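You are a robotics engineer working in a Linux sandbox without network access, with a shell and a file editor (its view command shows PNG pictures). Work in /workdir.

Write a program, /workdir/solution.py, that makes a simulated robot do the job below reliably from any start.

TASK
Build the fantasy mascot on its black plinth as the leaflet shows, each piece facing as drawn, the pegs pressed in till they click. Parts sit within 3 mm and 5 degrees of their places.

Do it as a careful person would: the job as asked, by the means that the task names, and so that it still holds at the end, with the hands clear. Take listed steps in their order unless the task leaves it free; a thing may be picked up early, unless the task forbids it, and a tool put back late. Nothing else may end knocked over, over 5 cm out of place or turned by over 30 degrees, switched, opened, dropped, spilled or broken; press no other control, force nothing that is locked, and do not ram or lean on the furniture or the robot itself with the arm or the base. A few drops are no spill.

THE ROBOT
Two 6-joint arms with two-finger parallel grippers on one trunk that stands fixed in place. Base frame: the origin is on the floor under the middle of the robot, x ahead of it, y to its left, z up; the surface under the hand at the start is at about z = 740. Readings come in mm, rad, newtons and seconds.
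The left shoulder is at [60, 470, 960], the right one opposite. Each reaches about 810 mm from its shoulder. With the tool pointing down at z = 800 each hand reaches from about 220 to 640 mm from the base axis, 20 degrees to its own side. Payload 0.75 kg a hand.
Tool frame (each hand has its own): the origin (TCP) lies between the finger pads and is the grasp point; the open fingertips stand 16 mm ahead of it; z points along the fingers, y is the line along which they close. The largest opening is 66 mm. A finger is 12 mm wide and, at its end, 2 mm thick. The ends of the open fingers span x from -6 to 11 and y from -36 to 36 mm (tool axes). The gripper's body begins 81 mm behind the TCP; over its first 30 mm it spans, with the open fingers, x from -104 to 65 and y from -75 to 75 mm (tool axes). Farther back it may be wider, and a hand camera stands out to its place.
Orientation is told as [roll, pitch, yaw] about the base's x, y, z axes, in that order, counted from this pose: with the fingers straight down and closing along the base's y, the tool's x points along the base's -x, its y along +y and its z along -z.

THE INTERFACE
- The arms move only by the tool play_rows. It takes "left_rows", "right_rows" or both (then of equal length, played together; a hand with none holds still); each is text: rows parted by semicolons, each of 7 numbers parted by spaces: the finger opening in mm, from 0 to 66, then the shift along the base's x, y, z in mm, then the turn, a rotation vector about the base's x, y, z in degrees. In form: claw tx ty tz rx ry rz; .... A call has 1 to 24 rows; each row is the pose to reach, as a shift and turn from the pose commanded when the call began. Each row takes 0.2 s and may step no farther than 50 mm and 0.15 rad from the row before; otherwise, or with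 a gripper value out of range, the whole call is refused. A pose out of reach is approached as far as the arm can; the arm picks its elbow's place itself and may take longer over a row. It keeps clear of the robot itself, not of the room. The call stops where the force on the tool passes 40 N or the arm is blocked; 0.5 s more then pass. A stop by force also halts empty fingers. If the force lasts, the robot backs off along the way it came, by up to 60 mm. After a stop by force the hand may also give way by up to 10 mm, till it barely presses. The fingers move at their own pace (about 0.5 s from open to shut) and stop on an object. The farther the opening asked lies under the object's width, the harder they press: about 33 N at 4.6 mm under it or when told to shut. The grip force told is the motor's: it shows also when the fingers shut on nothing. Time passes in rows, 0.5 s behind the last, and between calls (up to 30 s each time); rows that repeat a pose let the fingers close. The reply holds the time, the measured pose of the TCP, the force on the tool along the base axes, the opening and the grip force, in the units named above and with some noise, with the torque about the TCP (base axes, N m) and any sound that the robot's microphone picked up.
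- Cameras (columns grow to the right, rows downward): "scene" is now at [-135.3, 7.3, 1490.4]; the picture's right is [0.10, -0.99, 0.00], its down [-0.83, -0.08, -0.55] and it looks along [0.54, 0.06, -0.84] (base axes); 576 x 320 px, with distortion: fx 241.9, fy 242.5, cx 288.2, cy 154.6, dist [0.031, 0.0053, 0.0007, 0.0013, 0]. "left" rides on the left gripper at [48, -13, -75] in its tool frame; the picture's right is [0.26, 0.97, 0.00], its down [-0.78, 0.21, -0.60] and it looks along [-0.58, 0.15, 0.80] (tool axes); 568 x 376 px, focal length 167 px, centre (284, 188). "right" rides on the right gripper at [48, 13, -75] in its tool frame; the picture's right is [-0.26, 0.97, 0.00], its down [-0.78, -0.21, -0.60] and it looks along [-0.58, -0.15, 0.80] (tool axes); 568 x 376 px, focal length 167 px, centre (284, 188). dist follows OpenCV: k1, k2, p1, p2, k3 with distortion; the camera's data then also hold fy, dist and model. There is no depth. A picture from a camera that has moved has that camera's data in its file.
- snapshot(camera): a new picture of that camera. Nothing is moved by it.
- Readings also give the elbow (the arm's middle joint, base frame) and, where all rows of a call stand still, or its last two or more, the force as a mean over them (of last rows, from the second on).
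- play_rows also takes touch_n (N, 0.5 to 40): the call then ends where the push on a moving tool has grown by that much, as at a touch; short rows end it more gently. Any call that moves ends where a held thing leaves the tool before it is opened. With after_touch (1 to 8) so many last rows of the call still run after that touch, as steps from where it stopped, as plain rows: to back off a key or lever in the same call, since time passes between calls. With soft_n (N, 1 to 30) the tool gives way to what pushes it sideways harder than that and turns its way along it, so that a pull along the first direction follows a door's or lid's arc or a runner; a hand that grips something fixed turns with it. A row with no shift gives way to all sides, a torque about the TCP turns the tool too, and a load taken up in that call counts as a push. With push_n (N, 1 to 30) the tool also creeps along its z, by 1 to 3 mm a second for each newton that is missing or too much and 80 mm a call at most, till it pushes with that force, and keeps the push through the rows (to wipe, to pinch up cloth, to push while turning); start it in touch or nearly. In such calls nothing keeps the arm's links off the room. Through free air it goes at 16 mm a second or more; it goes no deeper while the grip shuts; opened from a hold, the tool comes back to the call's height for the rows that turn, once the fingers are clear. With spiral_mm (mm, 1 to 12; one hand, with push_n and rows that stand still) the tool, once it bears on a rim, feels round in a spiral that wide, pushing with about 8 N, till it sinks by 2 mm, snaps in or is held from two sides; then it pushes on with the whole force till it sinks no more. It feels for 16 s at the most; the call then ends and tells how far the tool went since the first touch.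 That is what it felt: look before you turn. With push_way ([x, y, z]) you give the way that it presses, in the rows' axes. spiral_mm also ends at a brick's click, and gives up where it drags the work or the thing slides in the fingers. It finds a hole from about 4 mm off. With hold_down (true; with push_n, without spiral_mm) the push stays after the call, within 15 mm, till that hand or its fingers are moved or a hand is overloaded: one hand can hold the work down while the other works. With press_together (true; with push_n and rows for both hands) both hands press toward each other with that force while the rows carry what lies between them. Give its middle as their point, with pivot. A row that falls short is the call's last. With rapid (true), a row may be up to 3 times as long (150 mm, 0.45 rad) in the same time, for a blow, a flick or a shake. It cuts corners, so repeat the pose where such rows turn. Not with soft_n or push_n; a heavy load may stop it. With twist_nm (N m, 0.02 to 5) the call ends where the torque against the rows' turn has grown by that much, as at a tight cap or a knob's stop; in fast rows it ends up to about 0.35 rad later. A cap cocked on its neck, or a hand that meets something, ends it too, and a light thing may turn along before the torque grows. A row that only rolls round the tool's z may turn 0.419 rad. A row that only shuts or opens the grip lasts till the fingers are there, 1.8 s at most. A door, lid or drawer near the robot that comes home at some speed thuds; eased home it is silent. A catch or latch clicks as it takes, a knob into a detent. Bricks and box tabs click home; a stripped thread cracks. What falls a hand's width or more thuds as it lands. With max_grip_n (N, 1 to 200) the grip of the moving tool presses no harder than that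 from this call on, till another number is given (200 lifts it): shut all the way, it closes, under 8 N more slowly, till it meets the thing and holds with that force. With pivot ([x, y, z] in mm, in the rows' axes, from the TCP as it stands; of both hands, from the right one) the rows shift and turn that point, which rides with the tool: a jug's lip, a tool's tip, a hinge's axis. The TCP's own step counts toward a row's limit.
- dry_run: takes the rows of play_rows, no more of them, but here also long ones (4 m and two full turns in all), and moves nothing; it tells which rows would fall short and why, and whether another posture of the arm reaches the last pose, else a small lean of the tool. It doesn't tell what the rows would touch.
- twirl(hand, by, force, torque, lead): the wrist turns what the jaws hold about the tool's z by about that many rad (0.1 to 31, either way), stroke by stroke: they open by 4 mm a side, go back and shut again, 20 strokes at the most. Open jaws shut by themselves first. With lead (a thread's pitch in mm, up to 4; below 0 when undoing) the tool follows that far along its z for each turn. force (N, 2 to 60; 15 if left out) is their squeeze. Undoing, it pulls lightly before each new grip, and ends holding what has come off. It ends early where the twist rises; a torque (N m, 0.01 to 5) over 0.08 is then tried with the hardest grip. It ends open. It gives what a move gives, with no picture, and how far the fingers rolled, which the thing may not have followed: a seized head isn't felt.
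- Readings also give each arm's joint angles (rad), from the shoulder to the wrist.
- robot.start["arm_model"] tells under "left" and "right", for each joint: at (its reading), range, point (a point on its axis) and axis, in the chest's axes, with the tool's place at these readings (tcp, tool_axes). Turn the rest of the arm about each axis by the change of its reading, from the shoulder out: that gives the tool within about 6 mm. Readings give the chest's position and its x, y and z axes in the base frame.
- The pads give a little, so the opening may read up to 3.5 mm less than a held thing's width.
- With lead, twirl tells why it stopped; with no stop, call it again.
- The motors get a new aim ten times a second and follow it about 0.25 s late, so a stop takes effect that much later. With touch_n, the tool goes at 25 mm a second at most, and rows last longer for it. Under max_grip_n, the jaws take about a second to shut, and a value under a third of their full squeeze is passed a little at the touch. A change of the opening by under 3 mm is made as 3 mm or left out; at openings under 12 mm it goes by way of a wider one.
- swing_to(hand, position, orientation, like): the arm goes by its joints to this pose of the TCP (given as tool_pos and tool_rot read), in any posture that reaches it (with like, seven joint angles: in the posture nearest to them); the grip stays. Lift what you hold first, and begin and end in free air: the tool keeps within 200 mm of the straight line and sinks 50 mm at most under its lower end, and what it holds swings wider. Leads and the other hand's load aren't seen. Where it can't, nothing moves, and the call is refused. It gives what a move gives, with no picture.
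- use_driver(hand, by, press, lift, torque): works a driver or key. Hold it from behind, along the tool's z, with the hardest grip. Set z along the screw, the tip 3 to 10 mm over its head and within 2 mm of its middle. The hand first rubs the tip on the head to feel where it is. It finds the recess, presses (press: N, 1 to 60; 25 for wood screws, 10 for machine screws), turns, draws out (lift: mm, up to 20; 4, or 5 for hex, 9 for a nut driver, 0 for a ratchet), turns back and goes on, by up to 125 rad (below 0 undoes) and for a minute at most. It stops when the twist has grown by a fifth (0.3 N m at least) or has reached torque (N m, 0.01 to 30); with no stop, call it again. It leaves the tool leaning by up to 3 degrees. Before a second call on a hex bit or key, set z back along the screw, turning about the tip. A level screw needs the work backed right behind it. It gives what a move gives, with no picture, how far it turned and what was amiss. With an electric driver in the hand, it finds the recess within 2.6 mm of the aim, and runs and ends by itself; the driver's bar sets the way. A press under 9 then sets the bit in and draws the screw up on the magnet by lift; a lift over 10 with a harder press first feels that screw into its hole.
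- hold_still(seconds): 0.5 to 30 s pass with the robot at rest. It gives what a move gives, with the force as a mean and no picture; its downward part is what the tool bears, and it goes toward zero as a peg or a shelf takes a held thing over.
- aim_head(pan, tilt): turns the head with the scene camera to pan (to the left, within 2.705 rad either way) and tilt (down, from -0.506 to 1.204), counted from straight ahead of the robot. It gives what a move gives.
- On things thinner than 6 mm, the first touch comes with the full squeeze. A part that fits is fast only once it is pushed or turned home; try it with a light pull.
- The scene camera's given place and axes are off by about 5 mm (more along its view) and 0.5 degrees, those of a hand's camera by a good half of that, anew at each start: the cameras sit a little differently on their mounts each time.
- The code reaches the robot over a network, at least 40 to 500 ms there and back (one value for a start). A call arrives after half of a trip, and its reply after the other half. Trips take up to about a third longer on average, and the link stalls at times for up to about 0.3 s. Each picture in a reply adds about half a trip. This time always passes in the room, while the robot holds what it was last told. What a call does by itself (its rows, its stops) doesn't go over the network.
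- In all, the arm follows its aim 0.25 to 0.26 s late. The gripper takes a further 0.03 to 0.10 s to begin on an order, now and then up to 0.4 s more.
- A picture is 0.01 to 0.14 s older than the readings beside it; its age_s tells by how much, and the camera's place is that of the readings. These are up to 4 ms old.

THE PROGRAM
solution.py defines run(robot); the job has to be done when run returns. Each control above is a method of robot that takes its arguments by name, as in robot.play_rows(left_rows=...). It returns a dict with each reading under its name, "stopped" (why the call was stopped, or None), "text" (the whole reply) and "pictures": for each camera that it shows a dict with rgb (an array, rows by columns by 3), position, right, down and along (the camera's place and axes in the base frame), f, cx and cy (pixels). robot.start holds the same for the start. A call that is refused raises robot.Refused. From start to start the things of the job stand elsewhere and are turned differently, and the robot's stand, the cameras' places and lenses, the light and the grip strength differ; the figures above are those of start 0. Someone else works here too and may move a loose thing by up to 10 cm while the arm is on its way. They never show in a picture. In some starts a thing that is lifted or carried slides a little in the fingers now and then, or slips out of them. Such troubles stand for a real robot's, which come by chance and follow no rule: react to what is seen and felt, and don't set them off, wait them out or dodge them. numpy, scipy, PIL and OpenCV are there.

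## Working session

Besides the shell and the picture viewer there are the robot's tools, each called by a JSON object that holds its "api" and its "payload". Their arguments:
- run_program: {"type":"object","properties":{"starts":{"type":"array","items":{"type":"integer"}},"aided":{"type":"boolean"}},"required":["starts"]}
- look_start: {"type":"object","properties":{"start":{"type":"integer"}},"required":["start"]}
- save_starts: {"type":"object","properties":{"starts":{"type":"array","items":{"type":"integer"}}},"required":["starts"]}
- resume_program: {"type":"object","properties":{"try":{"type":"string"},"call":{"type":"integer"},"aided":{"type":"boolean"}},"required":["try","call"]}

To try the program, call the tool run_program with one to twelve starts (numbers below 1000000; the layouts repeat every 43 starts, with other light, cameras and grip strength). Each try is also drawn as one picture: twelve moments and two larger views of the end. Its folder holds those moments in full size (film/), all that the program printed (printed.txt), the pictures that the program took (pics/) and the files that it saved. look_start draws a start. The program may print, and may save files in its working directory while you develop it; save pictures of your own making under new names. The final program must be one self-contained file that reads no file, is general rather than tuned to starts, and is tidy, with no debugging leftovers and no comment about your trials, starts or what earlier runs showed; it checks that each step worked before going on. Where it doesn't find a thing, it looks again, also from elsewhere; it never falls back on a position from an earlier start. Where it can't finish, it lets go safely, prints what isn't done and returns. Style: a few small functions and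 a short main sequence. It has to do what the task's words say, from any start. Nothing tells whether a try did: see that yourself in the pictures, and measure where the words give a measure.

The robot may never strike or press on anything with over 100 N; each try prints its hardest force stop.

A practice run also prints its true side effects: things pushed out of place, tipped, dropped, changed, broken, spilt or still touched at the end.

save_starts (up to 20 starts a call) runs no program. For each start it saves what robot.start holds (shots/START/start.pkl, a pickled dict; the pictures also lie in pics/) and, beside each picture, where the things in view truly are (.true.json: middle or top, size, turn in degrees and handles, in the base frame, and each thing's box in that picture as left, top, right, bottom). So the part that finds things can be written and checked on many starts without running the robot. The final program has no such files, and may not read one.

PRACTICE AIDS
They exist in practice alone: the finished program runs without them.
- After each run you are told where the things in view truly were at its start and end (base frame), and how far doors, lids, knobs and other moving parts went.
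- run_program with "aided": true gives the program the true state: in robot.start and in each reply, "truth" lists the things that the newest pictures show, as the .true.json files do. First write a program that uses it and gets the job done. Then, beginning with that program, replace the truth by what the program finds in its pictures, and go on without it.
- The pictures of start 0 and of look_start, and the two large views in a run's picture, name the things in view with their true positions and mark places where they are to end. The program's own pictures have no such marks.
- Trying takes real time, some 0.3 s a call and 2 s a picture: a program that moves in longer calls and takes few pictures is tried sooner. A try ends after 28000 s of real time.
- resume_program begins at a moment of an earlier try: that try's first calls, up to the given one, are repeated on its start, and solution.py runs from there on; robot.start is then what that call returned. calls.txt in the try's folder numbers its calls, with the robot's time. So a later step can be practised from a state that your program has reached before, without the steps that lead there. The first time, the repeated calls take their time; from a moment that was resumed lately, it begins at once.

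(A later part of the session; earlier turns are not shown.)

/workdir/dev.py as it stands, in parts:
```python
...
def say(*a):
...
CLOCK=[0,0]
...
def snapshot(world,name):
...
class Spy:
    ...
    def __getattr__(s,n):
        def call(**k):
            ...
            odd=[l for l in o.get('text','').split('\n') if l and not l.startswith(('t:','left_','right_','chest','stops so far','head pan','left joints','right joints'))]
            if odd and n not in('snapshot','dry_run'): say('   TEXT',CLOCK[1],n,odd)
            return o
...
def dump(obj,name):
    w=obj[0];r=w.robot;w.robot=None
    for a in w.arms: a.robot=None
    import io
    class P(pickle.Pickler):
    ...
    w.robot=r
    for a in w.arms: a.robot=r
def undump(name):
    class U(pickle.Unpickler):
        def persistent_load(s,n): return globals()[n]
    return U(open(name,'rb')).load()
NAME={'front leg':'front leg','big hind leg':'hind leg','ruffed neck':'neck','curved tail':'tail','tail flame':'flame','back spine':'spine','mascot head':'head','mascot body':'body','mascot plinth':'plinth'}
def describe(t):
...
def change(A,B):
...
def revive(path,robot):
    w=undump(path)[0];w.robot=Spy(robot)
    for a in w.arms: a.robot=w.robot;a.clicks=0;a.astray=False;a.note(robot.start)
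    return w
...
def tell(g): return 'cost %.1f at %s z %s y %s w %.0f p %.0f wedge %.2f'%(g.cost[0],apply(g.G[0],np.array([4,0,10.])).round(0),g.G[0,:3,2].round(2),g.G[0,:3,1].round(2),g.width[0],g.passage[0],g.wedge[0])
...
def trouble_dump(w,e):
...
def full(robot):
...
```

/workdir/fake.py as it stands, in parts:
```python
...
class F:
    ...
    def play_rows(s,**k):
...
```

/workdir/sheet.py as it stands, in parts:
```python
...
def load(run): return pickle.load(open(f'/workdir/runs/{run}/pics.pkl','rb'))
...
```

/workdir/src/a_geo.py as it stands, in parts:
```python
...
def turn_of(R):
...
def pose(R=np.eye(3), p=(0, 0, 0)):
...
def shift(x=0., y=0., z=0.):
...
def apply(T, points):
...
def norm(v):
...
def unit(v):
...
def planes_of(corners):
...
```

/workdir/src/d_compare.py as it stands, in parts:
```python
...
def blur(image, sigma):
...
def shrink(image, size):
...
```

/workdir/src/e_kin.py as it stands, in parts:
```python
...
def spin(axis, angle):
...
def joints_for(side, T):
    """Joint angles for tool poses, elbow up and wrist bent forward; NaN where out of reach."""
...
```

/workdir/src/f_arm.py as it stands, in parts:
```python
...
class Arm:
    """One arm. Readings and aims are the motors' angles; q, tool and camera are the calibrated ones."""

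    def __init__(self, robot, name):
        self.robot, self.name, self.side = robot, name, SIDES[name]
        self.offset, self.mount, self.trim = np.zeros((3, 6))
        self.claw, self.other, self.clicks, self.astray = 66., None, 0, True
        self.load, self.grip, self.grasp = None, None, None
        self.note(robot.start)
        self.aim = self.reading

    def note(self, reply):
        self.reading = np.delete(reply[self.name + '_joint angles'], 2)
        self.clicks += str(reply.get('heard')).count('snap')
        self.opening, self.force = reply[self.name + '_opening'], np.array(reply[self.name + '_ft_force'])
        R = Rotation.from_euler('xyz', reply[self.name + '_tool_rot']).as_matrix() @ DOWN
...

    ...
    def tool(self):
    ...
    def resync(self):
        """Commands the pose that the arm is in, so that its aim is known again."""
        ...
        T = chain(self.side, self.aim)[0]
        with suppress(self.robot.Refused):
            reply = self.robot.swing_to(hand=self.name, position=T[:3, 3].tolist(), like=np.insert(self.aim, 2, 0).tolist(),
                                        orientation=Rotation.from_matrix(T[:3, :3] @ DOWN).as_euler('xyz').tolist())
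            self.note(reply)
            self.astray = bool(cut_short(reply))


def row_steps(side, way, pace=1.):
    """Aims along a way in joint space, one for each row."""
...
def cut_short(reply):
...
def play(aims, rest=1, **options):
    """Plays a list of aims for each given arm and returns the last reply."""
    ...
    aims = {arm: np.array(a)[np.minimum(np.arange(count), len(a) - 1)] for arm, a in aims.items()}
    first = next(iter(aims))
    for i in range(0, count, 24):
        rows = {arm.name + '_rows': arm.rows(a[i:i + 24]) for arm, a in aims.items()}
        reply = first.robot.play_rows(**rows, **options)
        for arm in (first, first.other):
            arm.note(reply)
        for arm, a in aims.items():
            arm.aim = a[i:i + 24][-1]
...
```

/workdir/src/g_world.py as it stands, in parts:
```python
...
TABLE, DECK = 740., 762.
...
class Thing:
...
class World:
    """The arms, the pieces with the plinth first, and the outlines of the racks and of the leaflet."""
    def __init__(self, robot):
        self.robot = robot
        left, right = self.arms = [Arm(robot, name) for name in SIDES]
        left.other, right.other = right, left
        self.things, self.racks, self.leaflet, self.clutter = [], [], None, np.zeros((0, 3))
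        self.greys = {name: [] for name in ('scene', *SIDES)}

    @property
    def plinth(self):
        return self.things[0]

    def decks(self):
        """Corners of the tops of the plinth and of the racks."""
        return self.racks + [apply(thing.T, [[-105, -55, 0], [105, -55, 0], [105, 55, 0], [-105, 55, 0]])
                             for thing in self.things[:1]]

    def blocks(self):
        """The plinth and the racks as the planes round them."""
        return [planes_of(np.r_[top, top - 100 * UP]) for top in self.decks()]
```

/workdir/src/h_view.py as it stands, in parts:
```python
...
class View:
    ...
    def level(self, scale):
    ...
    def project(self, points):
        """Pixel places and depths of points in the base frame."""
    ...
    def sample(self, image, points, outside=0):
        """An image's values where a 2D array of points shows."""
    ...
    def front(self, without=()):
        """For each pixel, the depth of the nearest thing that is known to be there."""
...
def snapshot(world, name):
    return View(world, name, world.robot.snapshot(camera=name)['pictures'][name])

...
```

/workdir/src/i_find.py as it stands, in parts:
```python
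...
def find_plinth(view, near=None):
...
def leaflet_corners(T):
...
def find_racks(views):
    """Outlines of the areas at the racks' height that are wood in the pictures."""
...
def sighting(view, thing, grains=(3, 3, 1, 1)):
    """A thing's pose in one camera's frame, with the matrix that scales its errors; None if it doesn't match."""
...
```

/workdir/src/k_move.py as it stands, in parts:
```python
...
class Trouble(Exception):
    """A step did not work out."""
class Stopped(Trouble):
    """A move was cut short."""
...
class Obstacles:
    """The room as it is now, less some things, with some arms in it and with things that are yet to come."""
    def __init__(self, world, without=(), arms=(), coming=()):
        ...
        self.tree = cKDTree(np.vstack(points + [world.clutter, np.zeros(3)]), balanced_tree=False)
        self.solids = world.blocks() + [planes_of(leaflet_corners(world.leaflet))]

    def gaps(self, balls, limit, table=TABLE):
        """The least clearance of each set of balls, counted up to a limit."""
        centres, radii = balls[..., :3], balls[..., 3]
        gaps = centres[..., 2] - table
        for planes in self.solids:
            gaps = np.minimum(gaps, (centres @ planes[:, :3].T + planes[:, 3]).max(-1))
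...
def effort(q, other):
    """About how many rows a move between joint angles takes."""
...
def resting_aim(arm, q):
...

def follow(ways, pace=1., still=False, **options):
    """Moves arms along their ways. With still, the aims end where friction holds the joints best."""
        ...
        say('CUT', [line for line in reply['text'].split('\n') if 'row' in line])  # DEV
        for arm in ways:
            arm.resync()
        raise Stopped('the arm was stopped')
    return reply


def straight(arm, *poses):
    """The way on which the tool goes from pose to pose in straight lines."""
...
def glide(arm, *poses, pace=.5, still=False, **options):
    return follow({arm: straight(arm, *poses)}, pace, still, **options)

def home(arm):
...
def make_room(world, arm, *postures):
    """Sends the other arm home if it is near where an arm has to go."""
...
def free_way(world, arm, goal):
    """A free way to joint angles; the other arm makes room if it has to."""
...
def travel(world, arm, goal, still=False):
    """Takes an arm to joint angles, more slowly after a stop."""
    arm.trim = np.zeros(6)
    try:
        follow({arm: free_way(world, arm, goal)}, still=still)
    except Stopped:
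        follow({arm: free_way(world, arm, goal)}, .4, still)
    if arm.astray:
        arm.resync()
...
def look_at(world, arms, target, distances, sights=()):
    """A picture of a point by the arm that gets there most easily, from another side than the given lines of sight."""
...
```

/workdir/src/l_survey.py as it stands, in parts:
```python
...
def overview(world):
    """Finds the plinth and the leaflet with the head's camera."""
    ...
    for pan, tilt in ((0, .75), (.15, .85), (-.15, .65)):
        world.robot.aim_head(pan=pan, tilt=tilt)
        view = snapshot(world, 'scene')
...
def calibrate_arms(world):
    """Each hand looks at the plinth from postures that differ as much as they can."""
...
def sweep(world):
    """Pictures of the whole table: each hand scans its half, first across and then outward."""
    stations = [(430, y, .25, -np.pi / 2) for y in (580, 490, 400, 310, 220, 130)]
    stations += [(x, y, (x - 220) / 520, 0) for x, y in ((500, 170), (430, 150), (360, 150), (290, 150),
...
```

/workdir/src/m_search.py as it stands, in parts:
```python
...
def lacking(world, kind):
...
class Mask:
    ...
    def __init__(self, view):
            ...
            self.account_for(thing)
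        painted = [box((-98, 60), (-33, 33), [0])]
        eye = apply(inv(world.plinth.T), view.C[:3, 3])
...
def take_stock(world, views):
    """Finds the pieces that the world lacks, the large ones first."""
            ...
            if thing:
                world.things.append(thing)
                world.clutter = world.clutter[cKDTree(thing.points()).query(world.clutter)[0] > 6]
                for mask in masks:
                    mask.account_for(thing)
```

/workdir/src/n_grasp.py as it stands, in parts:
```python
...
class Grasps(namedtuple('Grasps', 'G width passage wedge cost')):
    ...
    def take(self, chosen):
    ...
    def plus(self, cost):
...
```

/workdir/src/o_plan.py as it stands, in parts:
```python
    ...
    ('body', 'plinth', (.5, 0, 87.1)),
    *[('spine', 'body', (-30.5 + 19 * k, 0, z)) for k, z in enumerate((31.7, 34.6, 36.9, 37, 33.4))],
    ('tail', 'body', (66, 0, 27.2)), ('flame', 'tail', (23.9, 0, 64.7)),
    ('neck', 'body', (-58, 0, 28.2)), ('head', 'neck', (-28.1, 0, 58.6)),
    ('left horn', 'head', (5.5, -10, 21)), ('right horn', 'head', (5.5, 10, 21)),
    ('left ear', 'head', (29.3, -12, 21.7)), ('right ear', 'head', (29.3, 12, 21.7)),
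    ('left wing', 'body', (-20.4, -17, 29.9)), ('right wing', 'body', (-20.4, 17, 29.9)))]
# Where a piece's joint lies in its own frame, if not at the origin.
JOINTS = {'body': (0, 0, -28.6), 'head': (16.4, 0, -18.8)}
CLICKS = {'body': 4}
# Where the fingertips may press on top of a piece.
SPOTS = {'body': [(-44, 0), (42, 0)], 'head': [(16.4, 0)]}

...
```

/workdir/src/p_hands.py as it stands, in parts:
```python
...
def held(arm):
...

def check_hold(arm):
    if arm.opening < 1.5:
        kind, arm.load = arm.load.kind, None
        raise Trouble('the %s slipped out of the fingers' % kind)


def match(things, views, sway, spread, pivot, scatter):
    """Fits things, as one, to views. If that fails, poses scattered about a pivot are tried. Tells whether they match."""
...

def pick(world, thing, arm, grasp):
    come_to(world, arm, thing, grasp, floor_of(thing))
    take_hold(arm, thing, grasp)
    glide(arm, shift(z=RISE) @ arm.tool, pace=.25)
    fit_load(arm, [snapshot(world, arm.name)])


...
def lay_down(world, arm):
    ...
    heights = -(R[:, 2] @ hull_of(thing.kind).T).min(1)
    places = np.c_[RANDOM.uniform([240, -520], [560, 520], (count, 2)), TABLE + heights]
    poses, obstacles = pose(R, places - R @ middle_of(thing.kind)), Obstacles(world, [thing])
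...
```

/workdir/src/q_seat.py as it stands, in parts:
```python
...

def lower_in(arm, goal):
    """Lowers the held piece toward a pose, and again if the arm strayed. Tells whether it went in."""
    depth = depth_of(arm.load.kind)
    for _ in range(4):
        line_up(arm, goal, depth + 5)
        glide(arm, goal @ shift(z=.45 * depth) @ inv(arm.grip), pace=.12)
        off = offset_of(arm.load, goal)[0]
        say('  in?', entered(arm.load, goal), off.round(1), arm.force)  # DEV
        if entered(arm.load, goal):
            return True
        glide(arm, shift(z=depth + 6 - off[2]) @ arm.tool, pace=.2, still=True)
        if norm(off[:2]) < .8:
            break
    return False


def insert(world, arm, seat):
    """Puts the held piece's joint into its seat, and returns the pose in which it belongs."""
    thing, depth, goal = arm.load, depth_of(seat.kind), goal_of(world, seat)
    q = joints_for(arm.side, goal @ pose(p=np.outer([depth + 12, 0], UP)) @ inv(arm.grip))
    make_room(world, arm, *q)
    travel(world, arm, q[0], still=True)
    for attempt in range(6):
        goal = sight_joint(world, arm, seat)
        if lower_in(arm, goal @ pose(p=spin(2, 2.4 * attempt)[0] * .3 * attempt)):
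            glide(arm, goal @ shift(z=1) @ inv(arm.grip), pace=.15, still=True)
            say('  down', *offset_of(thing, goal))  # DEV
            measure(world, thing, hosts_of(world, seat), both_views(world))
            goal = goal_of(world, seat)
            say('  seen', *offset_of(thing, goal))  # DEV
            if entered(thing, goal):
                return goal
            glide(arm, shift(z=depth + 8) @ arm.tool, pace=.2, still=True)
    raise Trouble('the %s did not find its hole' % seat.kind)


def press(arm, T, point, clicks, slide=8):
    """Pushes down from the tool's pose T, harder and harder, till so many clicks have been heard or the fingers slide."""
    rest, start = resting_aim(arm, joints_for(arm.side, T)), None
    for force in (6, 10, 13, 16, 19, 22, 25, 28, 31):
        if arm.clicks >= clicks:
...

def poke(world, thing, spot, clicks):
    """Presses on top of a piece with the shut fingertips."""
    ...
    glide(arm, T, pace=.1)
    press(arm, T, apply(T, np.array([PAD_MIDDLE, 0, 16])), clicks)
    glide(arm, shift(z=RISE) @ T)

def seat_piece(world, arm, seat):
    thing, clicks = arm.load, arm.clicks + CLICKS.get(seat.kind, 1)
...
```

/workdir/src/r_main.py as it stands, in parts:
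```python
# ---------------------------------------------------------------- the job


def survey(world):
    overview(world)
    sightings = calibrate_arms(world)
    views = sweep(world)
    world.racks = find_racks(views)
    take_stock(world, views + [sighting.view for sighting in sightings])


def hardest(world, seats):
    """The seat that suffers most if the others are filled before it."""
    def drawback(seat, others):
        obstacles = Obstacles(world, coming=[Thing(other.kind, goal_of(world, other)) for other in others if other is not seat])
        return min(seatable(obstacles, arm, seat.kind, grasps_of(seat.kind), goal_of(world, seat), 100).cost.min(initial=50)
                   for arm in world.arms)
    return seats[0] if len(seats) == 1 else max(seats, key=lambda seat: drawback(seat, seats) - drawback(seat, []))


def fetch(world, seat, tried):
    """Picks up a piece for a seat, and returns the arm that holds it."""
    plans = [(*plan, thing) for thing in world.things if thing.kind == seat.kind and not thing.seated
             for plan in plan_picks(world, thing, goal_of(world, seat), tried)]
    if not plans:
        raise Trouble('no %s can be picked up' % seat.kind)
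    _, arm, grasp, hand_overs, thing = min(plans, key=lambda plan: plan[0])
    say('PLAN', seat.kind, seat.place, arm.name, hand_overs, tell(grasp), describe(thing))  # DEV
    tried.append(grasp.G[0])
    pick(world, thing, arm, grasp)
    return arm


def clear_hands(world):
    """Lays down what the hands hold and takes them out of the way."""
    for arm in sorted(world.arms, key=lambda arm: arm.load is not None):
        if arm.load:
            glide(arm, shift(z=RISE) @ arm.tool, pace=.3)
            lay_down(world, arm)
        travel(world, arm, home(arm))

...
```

View /workdir/v/a.png

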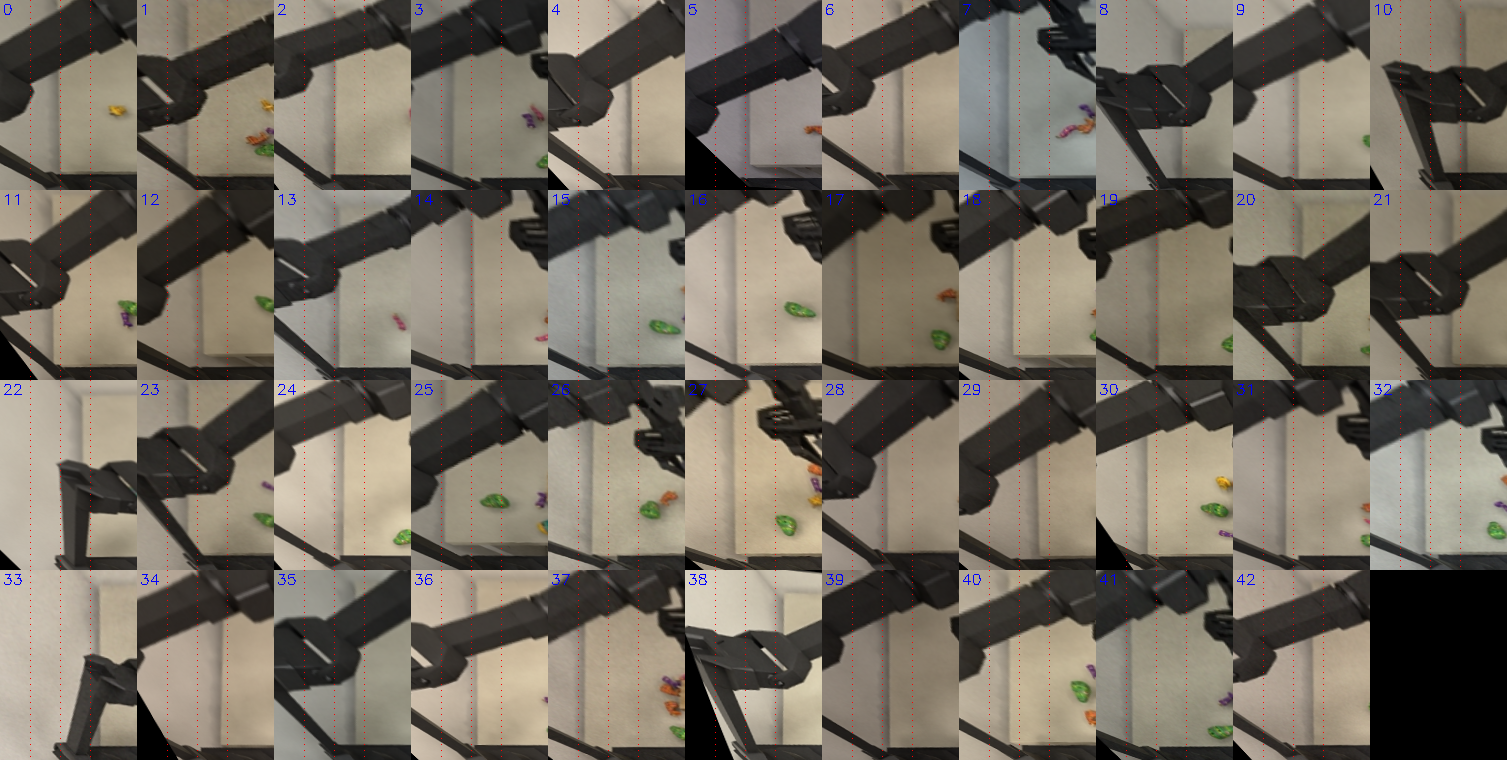

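```bash
cd /workdir && cp -r src bak/src_ctx8a && python3 - <<'E'
import re
def sub(f,a,b,n=1):
    s=open(f).read(); assert s.count(a)>=1,(f,a); open(f,'w').write(s.replace(a,b) if n==0 else s.replace(a,b,n))
f='src/f_arm.py'
sub(f,'''    def __init__(self, robot, name):
        self.robot, self.name, self.side = robot, name, SIDES[name]''','''    def __init__(self, world, name):
        self.world, self.name, self.side = world, name, SIDES[name]''')
sub(f,"self.claw, self.other, self.clicks, self.astray = 66., None, 0, True","self.claw, self.other, self.astray = 66., None, True")
sub(f,"self.note(robot.start)","self.note(world.robot.start)")
sub(f,"""        self.clicks += str(reply.get('heard')).count('snap')
""","")
sub(f,'''        with suppress(self.robot.Refused):
            reply = self.robot.swing_to(hand=self.name, position=T[:3, 3].tolist(), like=np.insert(self.aim, 2, 0).tolist(),
                                        orientation=Rotation.from_matrix(T[:3, :3] @ DOWN).as_euler('xyz').tolist())
            self.note(reply)
            self.astray = bool(cut_short(reply))''','''        angles = Rotation.from_matrix(T[:3, :3] @ DOWN).as_euler('xyz')
        with suppress(self.world.robot.Refused):
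            reply = self.world.call('swing_to', hand=self.name, position=T[:3, 3].tolist(),
                                    orientation=angles.tolist(), like=np.insert(self.aim, 2, 0).tolist())
            self.astray = bool(cut_short(reply))''')
sub(f,'''    first = next(iter(aims))
    for i in range(0, count, 24):''','''    world = next(iter(aims)).world
    for i in range(0, count, 24):''')
sub(f,'''        reply = first.robot.play_rows(**rows, **options)
        for arm in (first, first.other):
            arm.note(reply)
''','''        reply = world.call('play_rows', **rows, **options)
''')
f='src/g_world.py'
sub(f,'''        self.robot = robot
        left, right = self.arms = [Arm(robot, name) for name in SIDES]''','''        self.robot, self.clicks = robot, 0
        left, right = self.arms = [Arm(self, name) for name in SIDES]''')
sub(f,'''        self.greys = {name: [] for name in ('scene', *SIDES)}
''','''        self.greys = {name: [] for name in ('scene', *SIDES)}
        self.extent = np.array([[400., -300], [450, 300]])

    def call(self, control, **arguments):
        """Works one of the robot's controls, and takes note of the readings and the sounds."""
        reply = getattr(self.robot, control)(**arguments)
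        self.clicks += str(reply.get('heard')).count('snap')
        for arm in self.arms:
            if arm.name + '_opening' in reply:
                arm.note(reply)
            else: say('NO READINGS', control, list(reply))  # DEV
        return reply

    def widen(self, places):
        """Takes note that the table reaches to these places."""
        places = np.r_[self.extent, places[:, :2]]
        self.extent = np.array([places.min(0), places.max(0)])
''')
sub('src/h_view.py',"world.robot.snapshot(camera=name)","world.call('snapshot', camera=name)")
sub('src/l_survey.py',"world.robot.aim_head(pan=pan, tilt=tilt)","world.call('aim_head', pan=pan, tilt=tilt)")
sub('src/l_survey.py',"(580, 490, 400, 310, 220, 130)","(560, 465, 380, 300, 220, 130)")
f='src/k_move.py'
sub(f,'''        self.solids = world.blocks() + [planes_of(leaflet_corners(world.leaflet))]
''','''        self.solids = world.blocks() + [planes_of(leaflet_corners(world.leaflet))]
        self.walls = np.maximum(np.abs(world.extent[:, 1]) + 135, 605)
''')
sub(f,'''        gaps = centres[..., 2] - table
''','''        gaps = np.min([centres[..., 2] - table, centres[..., 1] + self.walls[0], self.walls[1] - centres[..., 1]], 0)
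''')
sub(f,'''        for arm in ways:
            arm.resync()
        raise Stopped('the arm was stopped')
    return reply
''','''        for arm in ways:
            arm.resync()
    for arm in ways:
        check_hold(arm, '%s hand): the held thing left' % arm.name in reply['text'])
    if cut_short(reply):
        raise Stopped('the arm was stopped')
''')
sub(f,'''def follow(ways''','''def check_hold(arm, lost=False):
    if arm.load and (lost or arm.opening < 1.5):
        kind, arm.load = arm.load.kind, None
        raise Trouble('the %s slipped out of the fingers' % kind)


def follow(ways''')
sub(f,"    return follow({arm: straight(arm, *poses)}, pace, still, **options)","    follow({arm: straight(arm, *poses)}, pace, still, **options)")
sub(f,'''    """Takes an arm to joint angles, more slowly after a stop."""
    arm.trim = np.zeros(6)
    try:
        follow({arm: free_way(world, arm, goal)}, still=still)
    except Stopped:
        follow({arm: free_way(world, arm, goal)}, .4, still)
''','''    """Takes an arm to joint angles. After a stop it backs off, and goes on more slowly."""
    arm.trim, way = np.zeros(6), free_way(world, arm, goal)
    try:
        follow({arm: way}, still=still)
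    except Stopped:
        steps = np.r_[way[:1], row_steps(arm.side, way)]
        follow({arm: np.array([arm.q, steps[max(effort(steps, arm.q).argmin() - 2, 0)]])}, .4)
        follow({arm: free_way(world, arm, goal)}, .4, still)
''')
f='src/m_search.py'
sub(f,"painted = [box((-98, 60), (-33, 33), [0])]","painted = [box((-98, -70), (-17, 17), [0]), box((-70, -27), (-32, 32), [0]), box((16, 59), (-32, 32), [0])]")
sub(f,'''                world.things.append(thing)
''','''                world.things.append(thing)
                world.widen(thing.middle[None])
''')
f='src/p_hands.py'
sub(f,'''def check_hold(arm):
    if arm.opening < 1.5:
        kind, arm.load = arm.load.kind, None
        raise Trouble('the %s slipped out of the fingers' % kind)


''','')
sub(f,'''def pick(world, thing, arm, grasp):
    come_to(world, arm, thing, grasp, floor_of(thing))
    take_hold(arm, thing, grasp)
    glide(arm, shift(z=RISE) @ arm.tool, pace=.25)
    fit_load(arm, [snapshot(world, arm.name)])
''','''def lowest_of(thing):
    points = thing.points()
    return points[points[:, 2].argmin()]


def in_rack(world, points):
    """Which points lie within a rack."""
    return np.any([(points @ planes[:, :3].T + planes[:, 3]).max(-1) < -3
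                   for planes in world.blocks()[:len(world.racks)]], 0)


def grain(view, grid):
    """The fine pattern that a picture shows on a grid of points in the racks' tops."""
    free = view.sample(shrink(view.front(), 7), grid) > view.project(grid)[1] - 8
    free = (free & in_rack(view.world, grid - 5 * UP)).astype(np.float32)
    seen = np.log(view.sample(view.level(1).mean(2), grid) + 10) * free
    return (blur(seen, 1) / (blur(free, 1) + 1e-3) - blur(seen, 4) / (blur(free, 4) + 1e-3)) * free


def draw_out(world, arm):
    """Draws the held piece out of a rack. If the rack comes along, it is set back."""
    T, thing, before = arm.tool, arm.load, snapshot(world, arm.name)
    grid = np.dstack([*np.mgrid[-50.:51, -50:51] + lowest_of(thing)[:2, None, None], np.full((101, 101), DECK)])
    pattern = grain(before, grid)[4:-4, 4:-4]
    play({arm: [resting_aim(arm, arm.q)]})
    glide(arm, shift(z=DECK + 8 - lowest_of(thing)[2]) @ T, pace=.06)
    after = snapshot(world, arm.name)
    likeness = cv2.matchTemplate(grain(after, grid), pattern, cv2.TM_CCORR_NORMED).max()
    say('  DRAW', likeness, CLOCK[1], change(T, arm.tool), arm.force); dump((world, before, after, grid), 'draw_%d.pkl' % CLOCK[1])  # DEV
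    if likeness < .4:
        glide(arm, T, pace=.1)
        let_go(arm, arm.grasp.passage[0] + 12)
        raise Trouble('the %s sticks in the rack' % thing.kind)


def pick(world, thing, arm, grasp):
    racked = in_rack(world, lowest_of(thing))
    come_to(world, arm, thing, grasp, floor_of(thing))
    take_hold(arm, thing, grasp)
    if racked:
        draw_out(world, arm)
    glide(arm, shift(z=RISE - 20 * racked) @ arm.tool, pace=.25)
    fit_load(arm, [snapshot(world, arm.name)])
''')
sub(f,"RANDOM.uniform([240, -520], [560, 520], (count, 2))","RANDOM.uniform(*world.extent, (count, 2))")
f='src/o_plan.py'
sub(f,"*[('spine', 'body', (-30.5 + 19 * k, 0, z)) for k, z in enumerate((31.7, 34.6, 36.9, 37, 33.4))],","*[('spine', 'body', (-29.5 + 19 * k, 0, z)) for k, z in enumerate((34.6, 37.4, 39, 39.6, 36.3))],")
sub(f,"('tail', 'body', (66, 0, 27.2))","('tail', 'body', (66.5, 0, 29.7))")
sub(f,"(-58, 0, 28.2)","(-57.5, 0, 30.7)")
sub(f,"(5.5, -10, 21)), ('right horn', 'head', (5.5, 10, 21))","(5.5, -10, 23)), ('right horn', 'head', (5.5, 10, 23))")
sub(f,"(29.3, -12, 21.7)), ('right ear', 'head', (29.3, 12, 21.7))","(29.3, -12, 23.7)), ('right ear', 'head', (29.3, 12, 23.7))")
sub(f,"(-20.4, -17, 29.9)), ('right wing', 'body', (-20.4, 17, 29.9))","(-20, -17, 32.4)), ('right wing', 'body', (-20, 17, 32.4))")
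sub(f,"CLICKS = {'body': 4}\n","")
sub(f,"SPOTS = {'body': [(-44, 0), (42, 0)]","SPOTS = {'body': [(-44, 0), (42, 0), (0, 0)]")

f='src/q_seat.py'
s=open(f).read()
s=s[:s.index('def lower_in(')]+'''def lower_in(arm, goal):
    """Lowers the held piece toward a pose, and again if the arm strayed. Tells whether it went in."""
    depth = depth_of(arm.load.kind)
    for _ in range(2):
        line_up(arm, goal, depth + 4)
        glide(arm, goal @ shift(z=.45 * depth) @ inv(arm.grip), pace=.12)
        off = offset_of(arm.load, goal)[0]
        say('  in?', entered(arm.load, goal), off.round(1), arm.force)  # DEV
        if entered(arm.load, goal):
            return True
        glide(arm, shift(z=depth + 6 - off[2]) @ arm.tool, pace=.2, still=True)
        if norm(off[:2]) < .8:
            break
    return False


def insert(world, arm, seat):
    """Puts the held piece's joint into its seat."""
    thing, depth, goal, clicks = arm.load, depth_of(seat.kind), goal_of(world, seat), world.clicks
    q = joints_for(arm.side, goal @ pose(p=np.outer([depth + 12, 0], UP)) @ inv(arm.grip))
    make_room(world, arm, *q)
    travel(world, arm, q[0], still=True)
    for attempt in range(7):
        goal = sight_joint(world, arm, seat)
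        if lower_in(arm, goal @ pose(p=spin(2, 2.4 * attempt)[0] * .3 * attempt)):
            glide(arm, goal @ shift(z=1) @ inv(arm.grip), pace=.15, still=True)
            say('  down', *offset_of(thing, goal))  # DEV
            measure(world, thing, hosts_of(world, seat), both_views(world))
            say('  seen', *offset_of(thing, goal_of(world, seat)))  # DEV
            if world.clicks > clicks or entered(thing, goal_of(world, seat)):
                thing.seated = True
                return
            glide(arm, shift(z=depth + 8) @ arm.tool, pace=.2, still=True)
    raise Trouble('the %s did not find its hole' % seat.kind)


def press(arm, T, point, most):
    """Pushes down from the tool's pose T, harder and harder, till it clicks or the fingers begin to slide."""
    rest, clicks, opening = resting_aim(arm, joints_for(arm.side, T)), arm.world.clicks, arm.opening
    for force in np.r_[5, 9, 12:most + 1:2]:
        reply = play({arm: np.linspace(arm.aim, rest + pushing(arm, point, -force * UP), 3)[1:]}, rest=0)
        if force < 10:
            start = arm.tool
        moved = apply(arm.tool @ inv(start), point) - point
        say('    press', force, moved.round(1), np.degrees(turn_of(arm.tool[:3, :3] @ T[:3, :3].T)).round(1), arm.force, arm.opening)  # DEV
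        if cut_short(reply):
            arm.resync()
        if cut_short(reply) or arm.world.clicks > clicks or norm(moved * [1, 1, 1.7]) > 4.5 or arm.opening < opening - .6:
            break
    say('  PRESSED', force, 'of', round(most), moved.round(1), arm.force, arm.opening - opening, arm.world.clicks - clicks)  # DEV
    play({arm: np.linspace(arm.aim, resting_aim(arm, arm.q), 4)[1:]})


def release(world, arm):
    let_go(arm, crowding(Obstacles(world, [arm.load]), arm, held(arm), arm.load.T)[1][0])


def press_held(world, arm, seat):
    """Presses the held piece in, as hard as its grasp will bear."""
    goal = goal_of(world, seat)
    T = goal @ shift(z=offset_of(arm.load, goal)[0][2]) @ inv(arm.grip)
    press(arm, T, apply(arm.tool, np.array([PAD_MIDDLE, 0, 8])), np.clip(20 + 45 * arm.grasp.wedge[0], 12, 34))


def best_of(options):
    """The arm with the best of its grasps, and that grasp."""
    arm = min(options, key=lambda arm: options[arm].cost.min(initial=np.inf))
    if not len(options[arm].cost):
        raise Trouble('no hand can get at the piece')
    return arm, options[arm].take([options[arm].cost.argmin()])


def press_anew(world, thing, seat, tried):
    """Takes a piece that stands loose in its seat where it widens under the fingers, and presses again."""
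    grasps, obstacles = unlike(grasps_of(thing.kind), tried), Obstacles(world, [thing])
    grasps = grasps.plus((np.clip(.3 - grasps.wedge, 0, .6) / .15) ** 2)
    arm, grasp = best_of({arm: seatable(obstacles, arm, thing.kind, grasps, thing.T, 200) for arm in world.arms})
    say('  ANEW', arm.name, tell(grasp))  # DEV
    tried.append(grasp.G[0])
    come_to(world, arm, thing, grasp)
    take_hold(arm, thing, grasp)
    fit_load(arm, [snapshot(world, arm.name)])
    press_held(world, arm, seat)
    release(world, arm)


'''+s[s.index('def poke('):s.index('def seat_piece(')].replace('spot, clicks)','spot)').replace('16])), clicks)','16])), 42)').rstrip()+'\n'
open(f,'w').write(s)

open('src/r_main.py','w').write('''# ---------------------------------------------------------------- the job


class Job:
    """A seat that is being filled: the piece for it, the grasps tried so far and the clicks heard before."""

    def __init__(self, world, seat):
        self.seat, self.thing, self.tried, self.clicks, self.presses = seat, None, [], world.clicks, 0


def survey(world):
    overview(world)
    sightings = calibrate_arms(world)
    views = sweep(world)
    world.racks = find_racks(views)
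    world.widen(np.vstack(world.decks()))
    take_stock(world, views + [sighting.view for sighting in sightings])


def hardest(world, seats):
    """The seat that suffers most if the others are filled before it."""
    def drawback(seat, others):
        obstacles = Obstacles(world, coming=[Thing(other.kind, goal_of(world, other)) for other in others if other is not seat])
        return min(seatable(obstacles, arm, seat.kind, grasps_of(seat.kind), goal_of(world, seat), 100).cost.min(initial=50)
                   for arm in world.arms)
    return seats[0] if len(seats) == 1 else max(seats, key=lambda seat: drawback(seat, seats) - drawback(seat, []))


def fetch(world, job):
    """Picks up a piece for a seat, and returns the arm that holds it."""
    seat, job.thing = job.seat, None
    plans = [(*plan, thing) for thing in world.things if thing.kind == seat.kind and not thing.seated
             for plan in plan_picks(world, thing, goal_of(world, seat), job.tried)]
    if not plans:
        raise Trouble('no %s can be picked up' % seat.kind)
    _, arm, grasp, hand_overs, job.thing = min(plans, key=lambda plan: plan[0])
    say('PLAN', seat.kind, seat.place, arm.name, hand_overs, tell(grasp), describe(job.thing))  # DEV
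    job.tried.append(grasp.G[0])
    pick(world, job.thing, arm, grasp)
    return arm


def place(world, job):
    """Brings a piece to its seat, puts it in and presses."""
    arm = bring(world, fetch(world, job), goal_of(world, job.seat))
    insert(world, arm, job.seat)
    if world.clicks == job.clicks:
        job.tried.append(inv(arm.grip))
        press_held(world, arm, job.seat)
    release(world, arm)


def press_again(world, job):
    spots, job.presses = SPOTS.get(job.seat.kind), job.presses + 1
    if spots:
        poke(world, job.thing, spots[(job.presses - 1) % len(spots)])
    else:
        press_anew(world, job.thing, job.seat, job.tried)


def stands_in_seat(world, job, views):
    """Whether pictures show the piece in its seat."""
    job.thing.T = goal_of(world, job.seat)
    seen = measure(world, job.thing, hosts_of(world, job.seat), views)
    say('SEAT', job.seat.kind, 'clicks', world.clicks - job.clicks, seen, change(goal_of(world, job.seat), job.thing.T), (inv(host_of(world, job.seat).T) @ job.thing.T)[:3, 3].round(1), 'to plinth', change(world.plinth.T, job.thing.T))  # DEV
    return seen and entered(job.thing, goal_of(world, job.seat))


def clear_hands(world):
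    """Lets go of what stands in the mascot, lays down what is carried, and takes the hands out of the way."""
    for arm in sorted(world.arms, key=lambda arm: arm.load is not None):
        with suppress(Trouble):
            if arm.load and (arm.load.seated or arm.load is arm.other.load):
                release(world, arm)
            elif arm.load:
                glide(arm, shift(z=RISE) @ arm.tool, pace=.3)
                lay_down(world, arm)
        with suppress(Trouble):
            travel(world, arm, home(arm))


def views_of(world, place, distances, count):
    views = []
    for _ in range(count):
        view = look_at(world, world.arms, place, distances, [unit(place - view.C[:3, 3]) for view in views])
        views += [view] if view else []
    return views


def find_mascot(world):
    """Measures anew where the mascot stands, and returns the pictures taken of it."""
    things = assembly(world)
    middle = np.mean([thing.middle for thing in things], 0)
    views = views_of(world, middle, (190, 260), 3)
    for view in [None] + views:
        if view:
            before, world.plinth.T = world.plinth.T, find_plinth(view, world.plinth.T)[0]
            move_mascot(world, world.plinth, before, [world.plinth])
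        if match(things, views, (1.2, .004), (4, .03), shift(*middle), [12, 12, 1, .005, .005, .1]):
            return views
    raise Trouble('the mascot is not to be seen')


def find_again(world, thing):
    """Looks for a loose piece where it was last, round that place, and then all over the table."""
    place = np.r_[thing.middle[:2], min(thing.middle[2], DECK)]
    views = views_of(world, place, (170, 230), 3)
    if not match([thing], views, (1.2, .004), (4, .1), *leeway(None, thing)) or lowest_of(thing)[2] > DECK + 5:
        world.things.remove(thing)
        take_stock(world, views)


def recover(world, job):
    """Frees the hands and finds out how things stand."""
    clear_hands(world)
    thing = job.thing
    if thing and not any(arm.load for arm in world.arms):
        last, near = thing.T, norm(thing.middle - world.plinth.T[:3, 3]) < 300
        thing.seated = False
        if near:
            thing.seated = stands_in_seat(world, job, find_mascot(world))
        if not thing.seated:
            thing.T, job.thing = last, None
            find_again(world, thing)
    if lacking(world, job.seat.kind):
        take_stock(world, sweep(world))


def fill(world, seat):
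    """Fills a seat; after a mishap it goes on from how things stand. Tells whether the piece clicked."""
    job = Job(world, seat)
    for _ in range(9):
        try:
            if not (job.thing and job.thing.seated):
                place(world, job)
            elif world.clicks == job.clicks:
                press_again(world, job)
            if not stands_in_seat(world, job, both_views(world)):
                raise Trouble('the %s is not in its seat' % seat.kind)
            if world.clicks > job.clicks or job.presses > 3:
                return world.clicks > job.clicks
        except Trouble as trouble:
            trouble_dump(world, trouble)  # DEV
            with suppress(Trouble):
                recover(world, job)
            if 'picked up' in str(trouble) and _ > 0: break  # DEV
    raise Trouble('the %s could not be fitted' % seat.kind)


def run(robot):
    robot = Spy(robot)  # DEV
    world = World(robot)
    survey(world)
    dump((world,), 'ck_survey_%d.pkl' % CLOCK[1])  # DEV
    say('FOUND', len(world.things) - 1, world.extent)  # DEV
    for _, step in groupby(SEATS, lambda seat: seat.kind.split()[-1]):
        seats = list(step)
        while seats:
            seat = hardest(world, seats)
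            seats.remove(seat)
            if seat.host == 'plinth' or host_of(world, seat).seated:  # DEV
                with suppress(Trouble): fill(world, seat)  # DEV
            dump((world,), 'ck%d_%d.pkl' % (len(assembly(world)) - 1, CLOCK[1]))  # DEV
    clear_hands(world)
''')
f='dev.py'
sub(f,"if odd and n not in('snapshot','dry_run'): say('   TEXT',CLOCK[1],n,odd)","odd=[l for l in odd if n!='snapshot' or 'heard' in l]\n            if odd and n!='dry_run': say('   TEXT',CLOCK[1],n,odd)")
sub(f,"    for a in w.arms: a.robot=None\n","")
sub(f,"    for a in w.arms: a.robot=r\n","")
sub(f,"    return U(open(name,'rb')).load()","""    o=U(open(name,'rb')).load();w=o[0]
    if not hasattr(w,'extent'):
        w.extent=np.array([[400.,-300],[450,300]]);w.widen(np.vstack(w.decks()+[t.middle for t in w.things]));w.clicks=0
        for a in w.arms: a.world=w
    return o""")
sub(f,"a.robot=w.robot;a.clicks=0;a.astray","a.astray")
E
python3 -c "import dev"
```

```text
(no output)
```

{"api": "run_program", "payload": {"starts": [0,19]}}

```text
start 0: the program ran to its end; ended at 1284 s after 623 calls; force stops 1, the hardest at 41 N; side effects: none; picture: runs/036_start0/film.png
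truly, at the start (base frame, mm): mascot plinth middle [465.0, -20.0, 751.0], turned -90.0 degrees; mascot body middle [329.0, 87.0, 773.0], turned 78.0 degrees; front leg middle [600.0, 235.0, 749.0], turned -2.0 degrees; front leg middle [289.0, 241.0, 749.0], turned 121.0 degrees; big hind leg middle [445.0, 363.0, 750.0], turned 91.0 degrees; big hind leg middle [581.0, -99.0, 750.0], turned -99.0 degrees; back spine middle [379.0, -188.0, 771.0], turned -95.0 degrees; back spine middle [376.0, -230.0, 771.0], turned 85.0 degrees; back spine middle [373.0, -275.0, 771.0], turned -5.0 degrees; back spine middle [368.0, -320.0, 771.0], turned -95.0 degrees; back spine middle [364.0, -361.0, 771.0], turned 85.0 degrees; ruffed neck middle [520.0, 482.0, 757.0], turned 104.0 degrees; curved tail middle [594.0, 50.0, 748.0], turned 87.0 degrees; left wing middle [468.0, -438.0, 754.0], turned -52.0 degrees; right wing middle [666.0, -242.0, 747.0], turned 178.0 degrees; mascot head middle [319.0, 326.0, 761.0], turned 117.0 degrees
truly, at the end (base frame, mm): mascot plinth middle [463.0, -17.0, 751.0], turned -90.0 degrees; mascot body middle [260.0, -472.0, 771.0], turned 171.0 degrees; front leg middle [446.0, 31.0, 791.0], turned -89.0 degrees; front leg middle [480.0, 31.0, 791.0], turned -90.0 degrees; big hind leg middle [480.0, -57.0, 791.0], turned -90.0 degrees; big hind leg middle [446.0, -57.0, 791.0], turned -88.0 degrees; back spine middle [379.0, -188.0, 771.0], turned -95.0 degrees; back spine middle [376.0, -230.0, 771.0], turned 85.0 degrees; back spine middle [373.0, -275.0, 771.0], turned -5.0 degrees; back spine middle [368.0, -320.0, 771.0], turned -95.0 degrees; back spine middle [364.0, -361.0, 771.0], turned 85.0 degrees; ruffed neck middle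 [520.0, 482.0, 757.0], turned 104.0 degrees; curved tail middle [594.0, 50.0, 748.0], turned 87.0 degrees; left wing middle [468.0, -438.0, 754.0], turned -52.0 degrees; right wing middle [666.0, -242.0, 747.0], turned 178.0 degrees; mascot head middle [319.0, 326.0, 761.0], turned 117.0 degrees

start 19: the program ran to its end; ended at 1984 s after 793 calls; force stops 1, the hardest at 40 N; side effects: none; picture: runs/036_start19/film.png
truly, at the start (base frame, mm): mascot plinth middle [452.0, 11.0, 751.0], turned -3.0 degrees; mascot body middle [258.0, 135.0, 773.0], turned -79.0 degrees; front leg middle [500.0, 385.0, 749.0], turned 141.0 degrees; front leg middle [417.0, 395.0, 749.0], turned 101.0 degrees; big hind leg middle [633.0, 156.0, 754.0], turned 165.0 degrees; big hind leg middle [549.0, 372.0, 750.0], turned 18.0 degrees; back spine middle [340.0, -195.0, 771.0], turned -90.0 degrees; back spine middle [340.0, -237.0, 771.0], turned 90.0 degrees; back spine middle [341.0, -282.0, 771.0], turned 0.0 degrees; back spine middle [340.0, -327.0, 771.0], turned -90.0 degrees; back spine middle [340.0, -369.0, 771.0], turned 90.0 degrees; ruffed neck middle [244.0, 310.0, 757.0], turned 107.0 degrees; curved tail middle [533.0, 310.0, 748.0], turned -3.0 degrees; left wing middle [616.0, -186.0, 744.0], turned 114.0 degrees; right wing middle [286.0, -476.0, 747.0], turned 164.0 degrees; mascot head middle [324.0, 424.0, 761.0], turned 167.0 degrees
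truly, at the end (base frame, mm): mascot plinth middle [451.0, 11.0, 751.0], turned -2.0 degrees; mascot body middle [234.0, 59.0, 769.0], turned -108.0 degrees; front leg middle [402.0, -4.0, 791.0], turned -4.0 degrees; front leg middle [403.0, 30.0, 791.0], turned -2.0 degrees; big hind leg middle [633.0, 156.0, 754.0], turned 165.0 degrees; big hind leg middle [491.0, 26.0, 791.0], turned -2.0 degrees; back spine middle [340.0, -195.0, 771.0], turned -90.0 degrees; back spine middle [340.0, -237.0, 771.0], turned 90.0 degrees; back spine middle [341.0, -282.0, 771.0], turned 0.0 degrees; back spine middle [340.0, -327.0, 771.0], turned -90.0 degrees; back spine middle [340.0, -369.0, 771.0], turned 90.0 degrees; ruffed neck middle [244.0, 310.0, 757.0], turned 107.0 degrees; curved tail middle [533.0, 310.0, 748.0], turned -3.0 degrees; left wing middle [616.0, -186.0, 744.0], turned 114.0 degrees; right wing middle [286.0, -476.0, 747.0], turned 164.0 degrees; mascot head middle [324.0, 424.0, 761.0], turned 167.0 degrees
```

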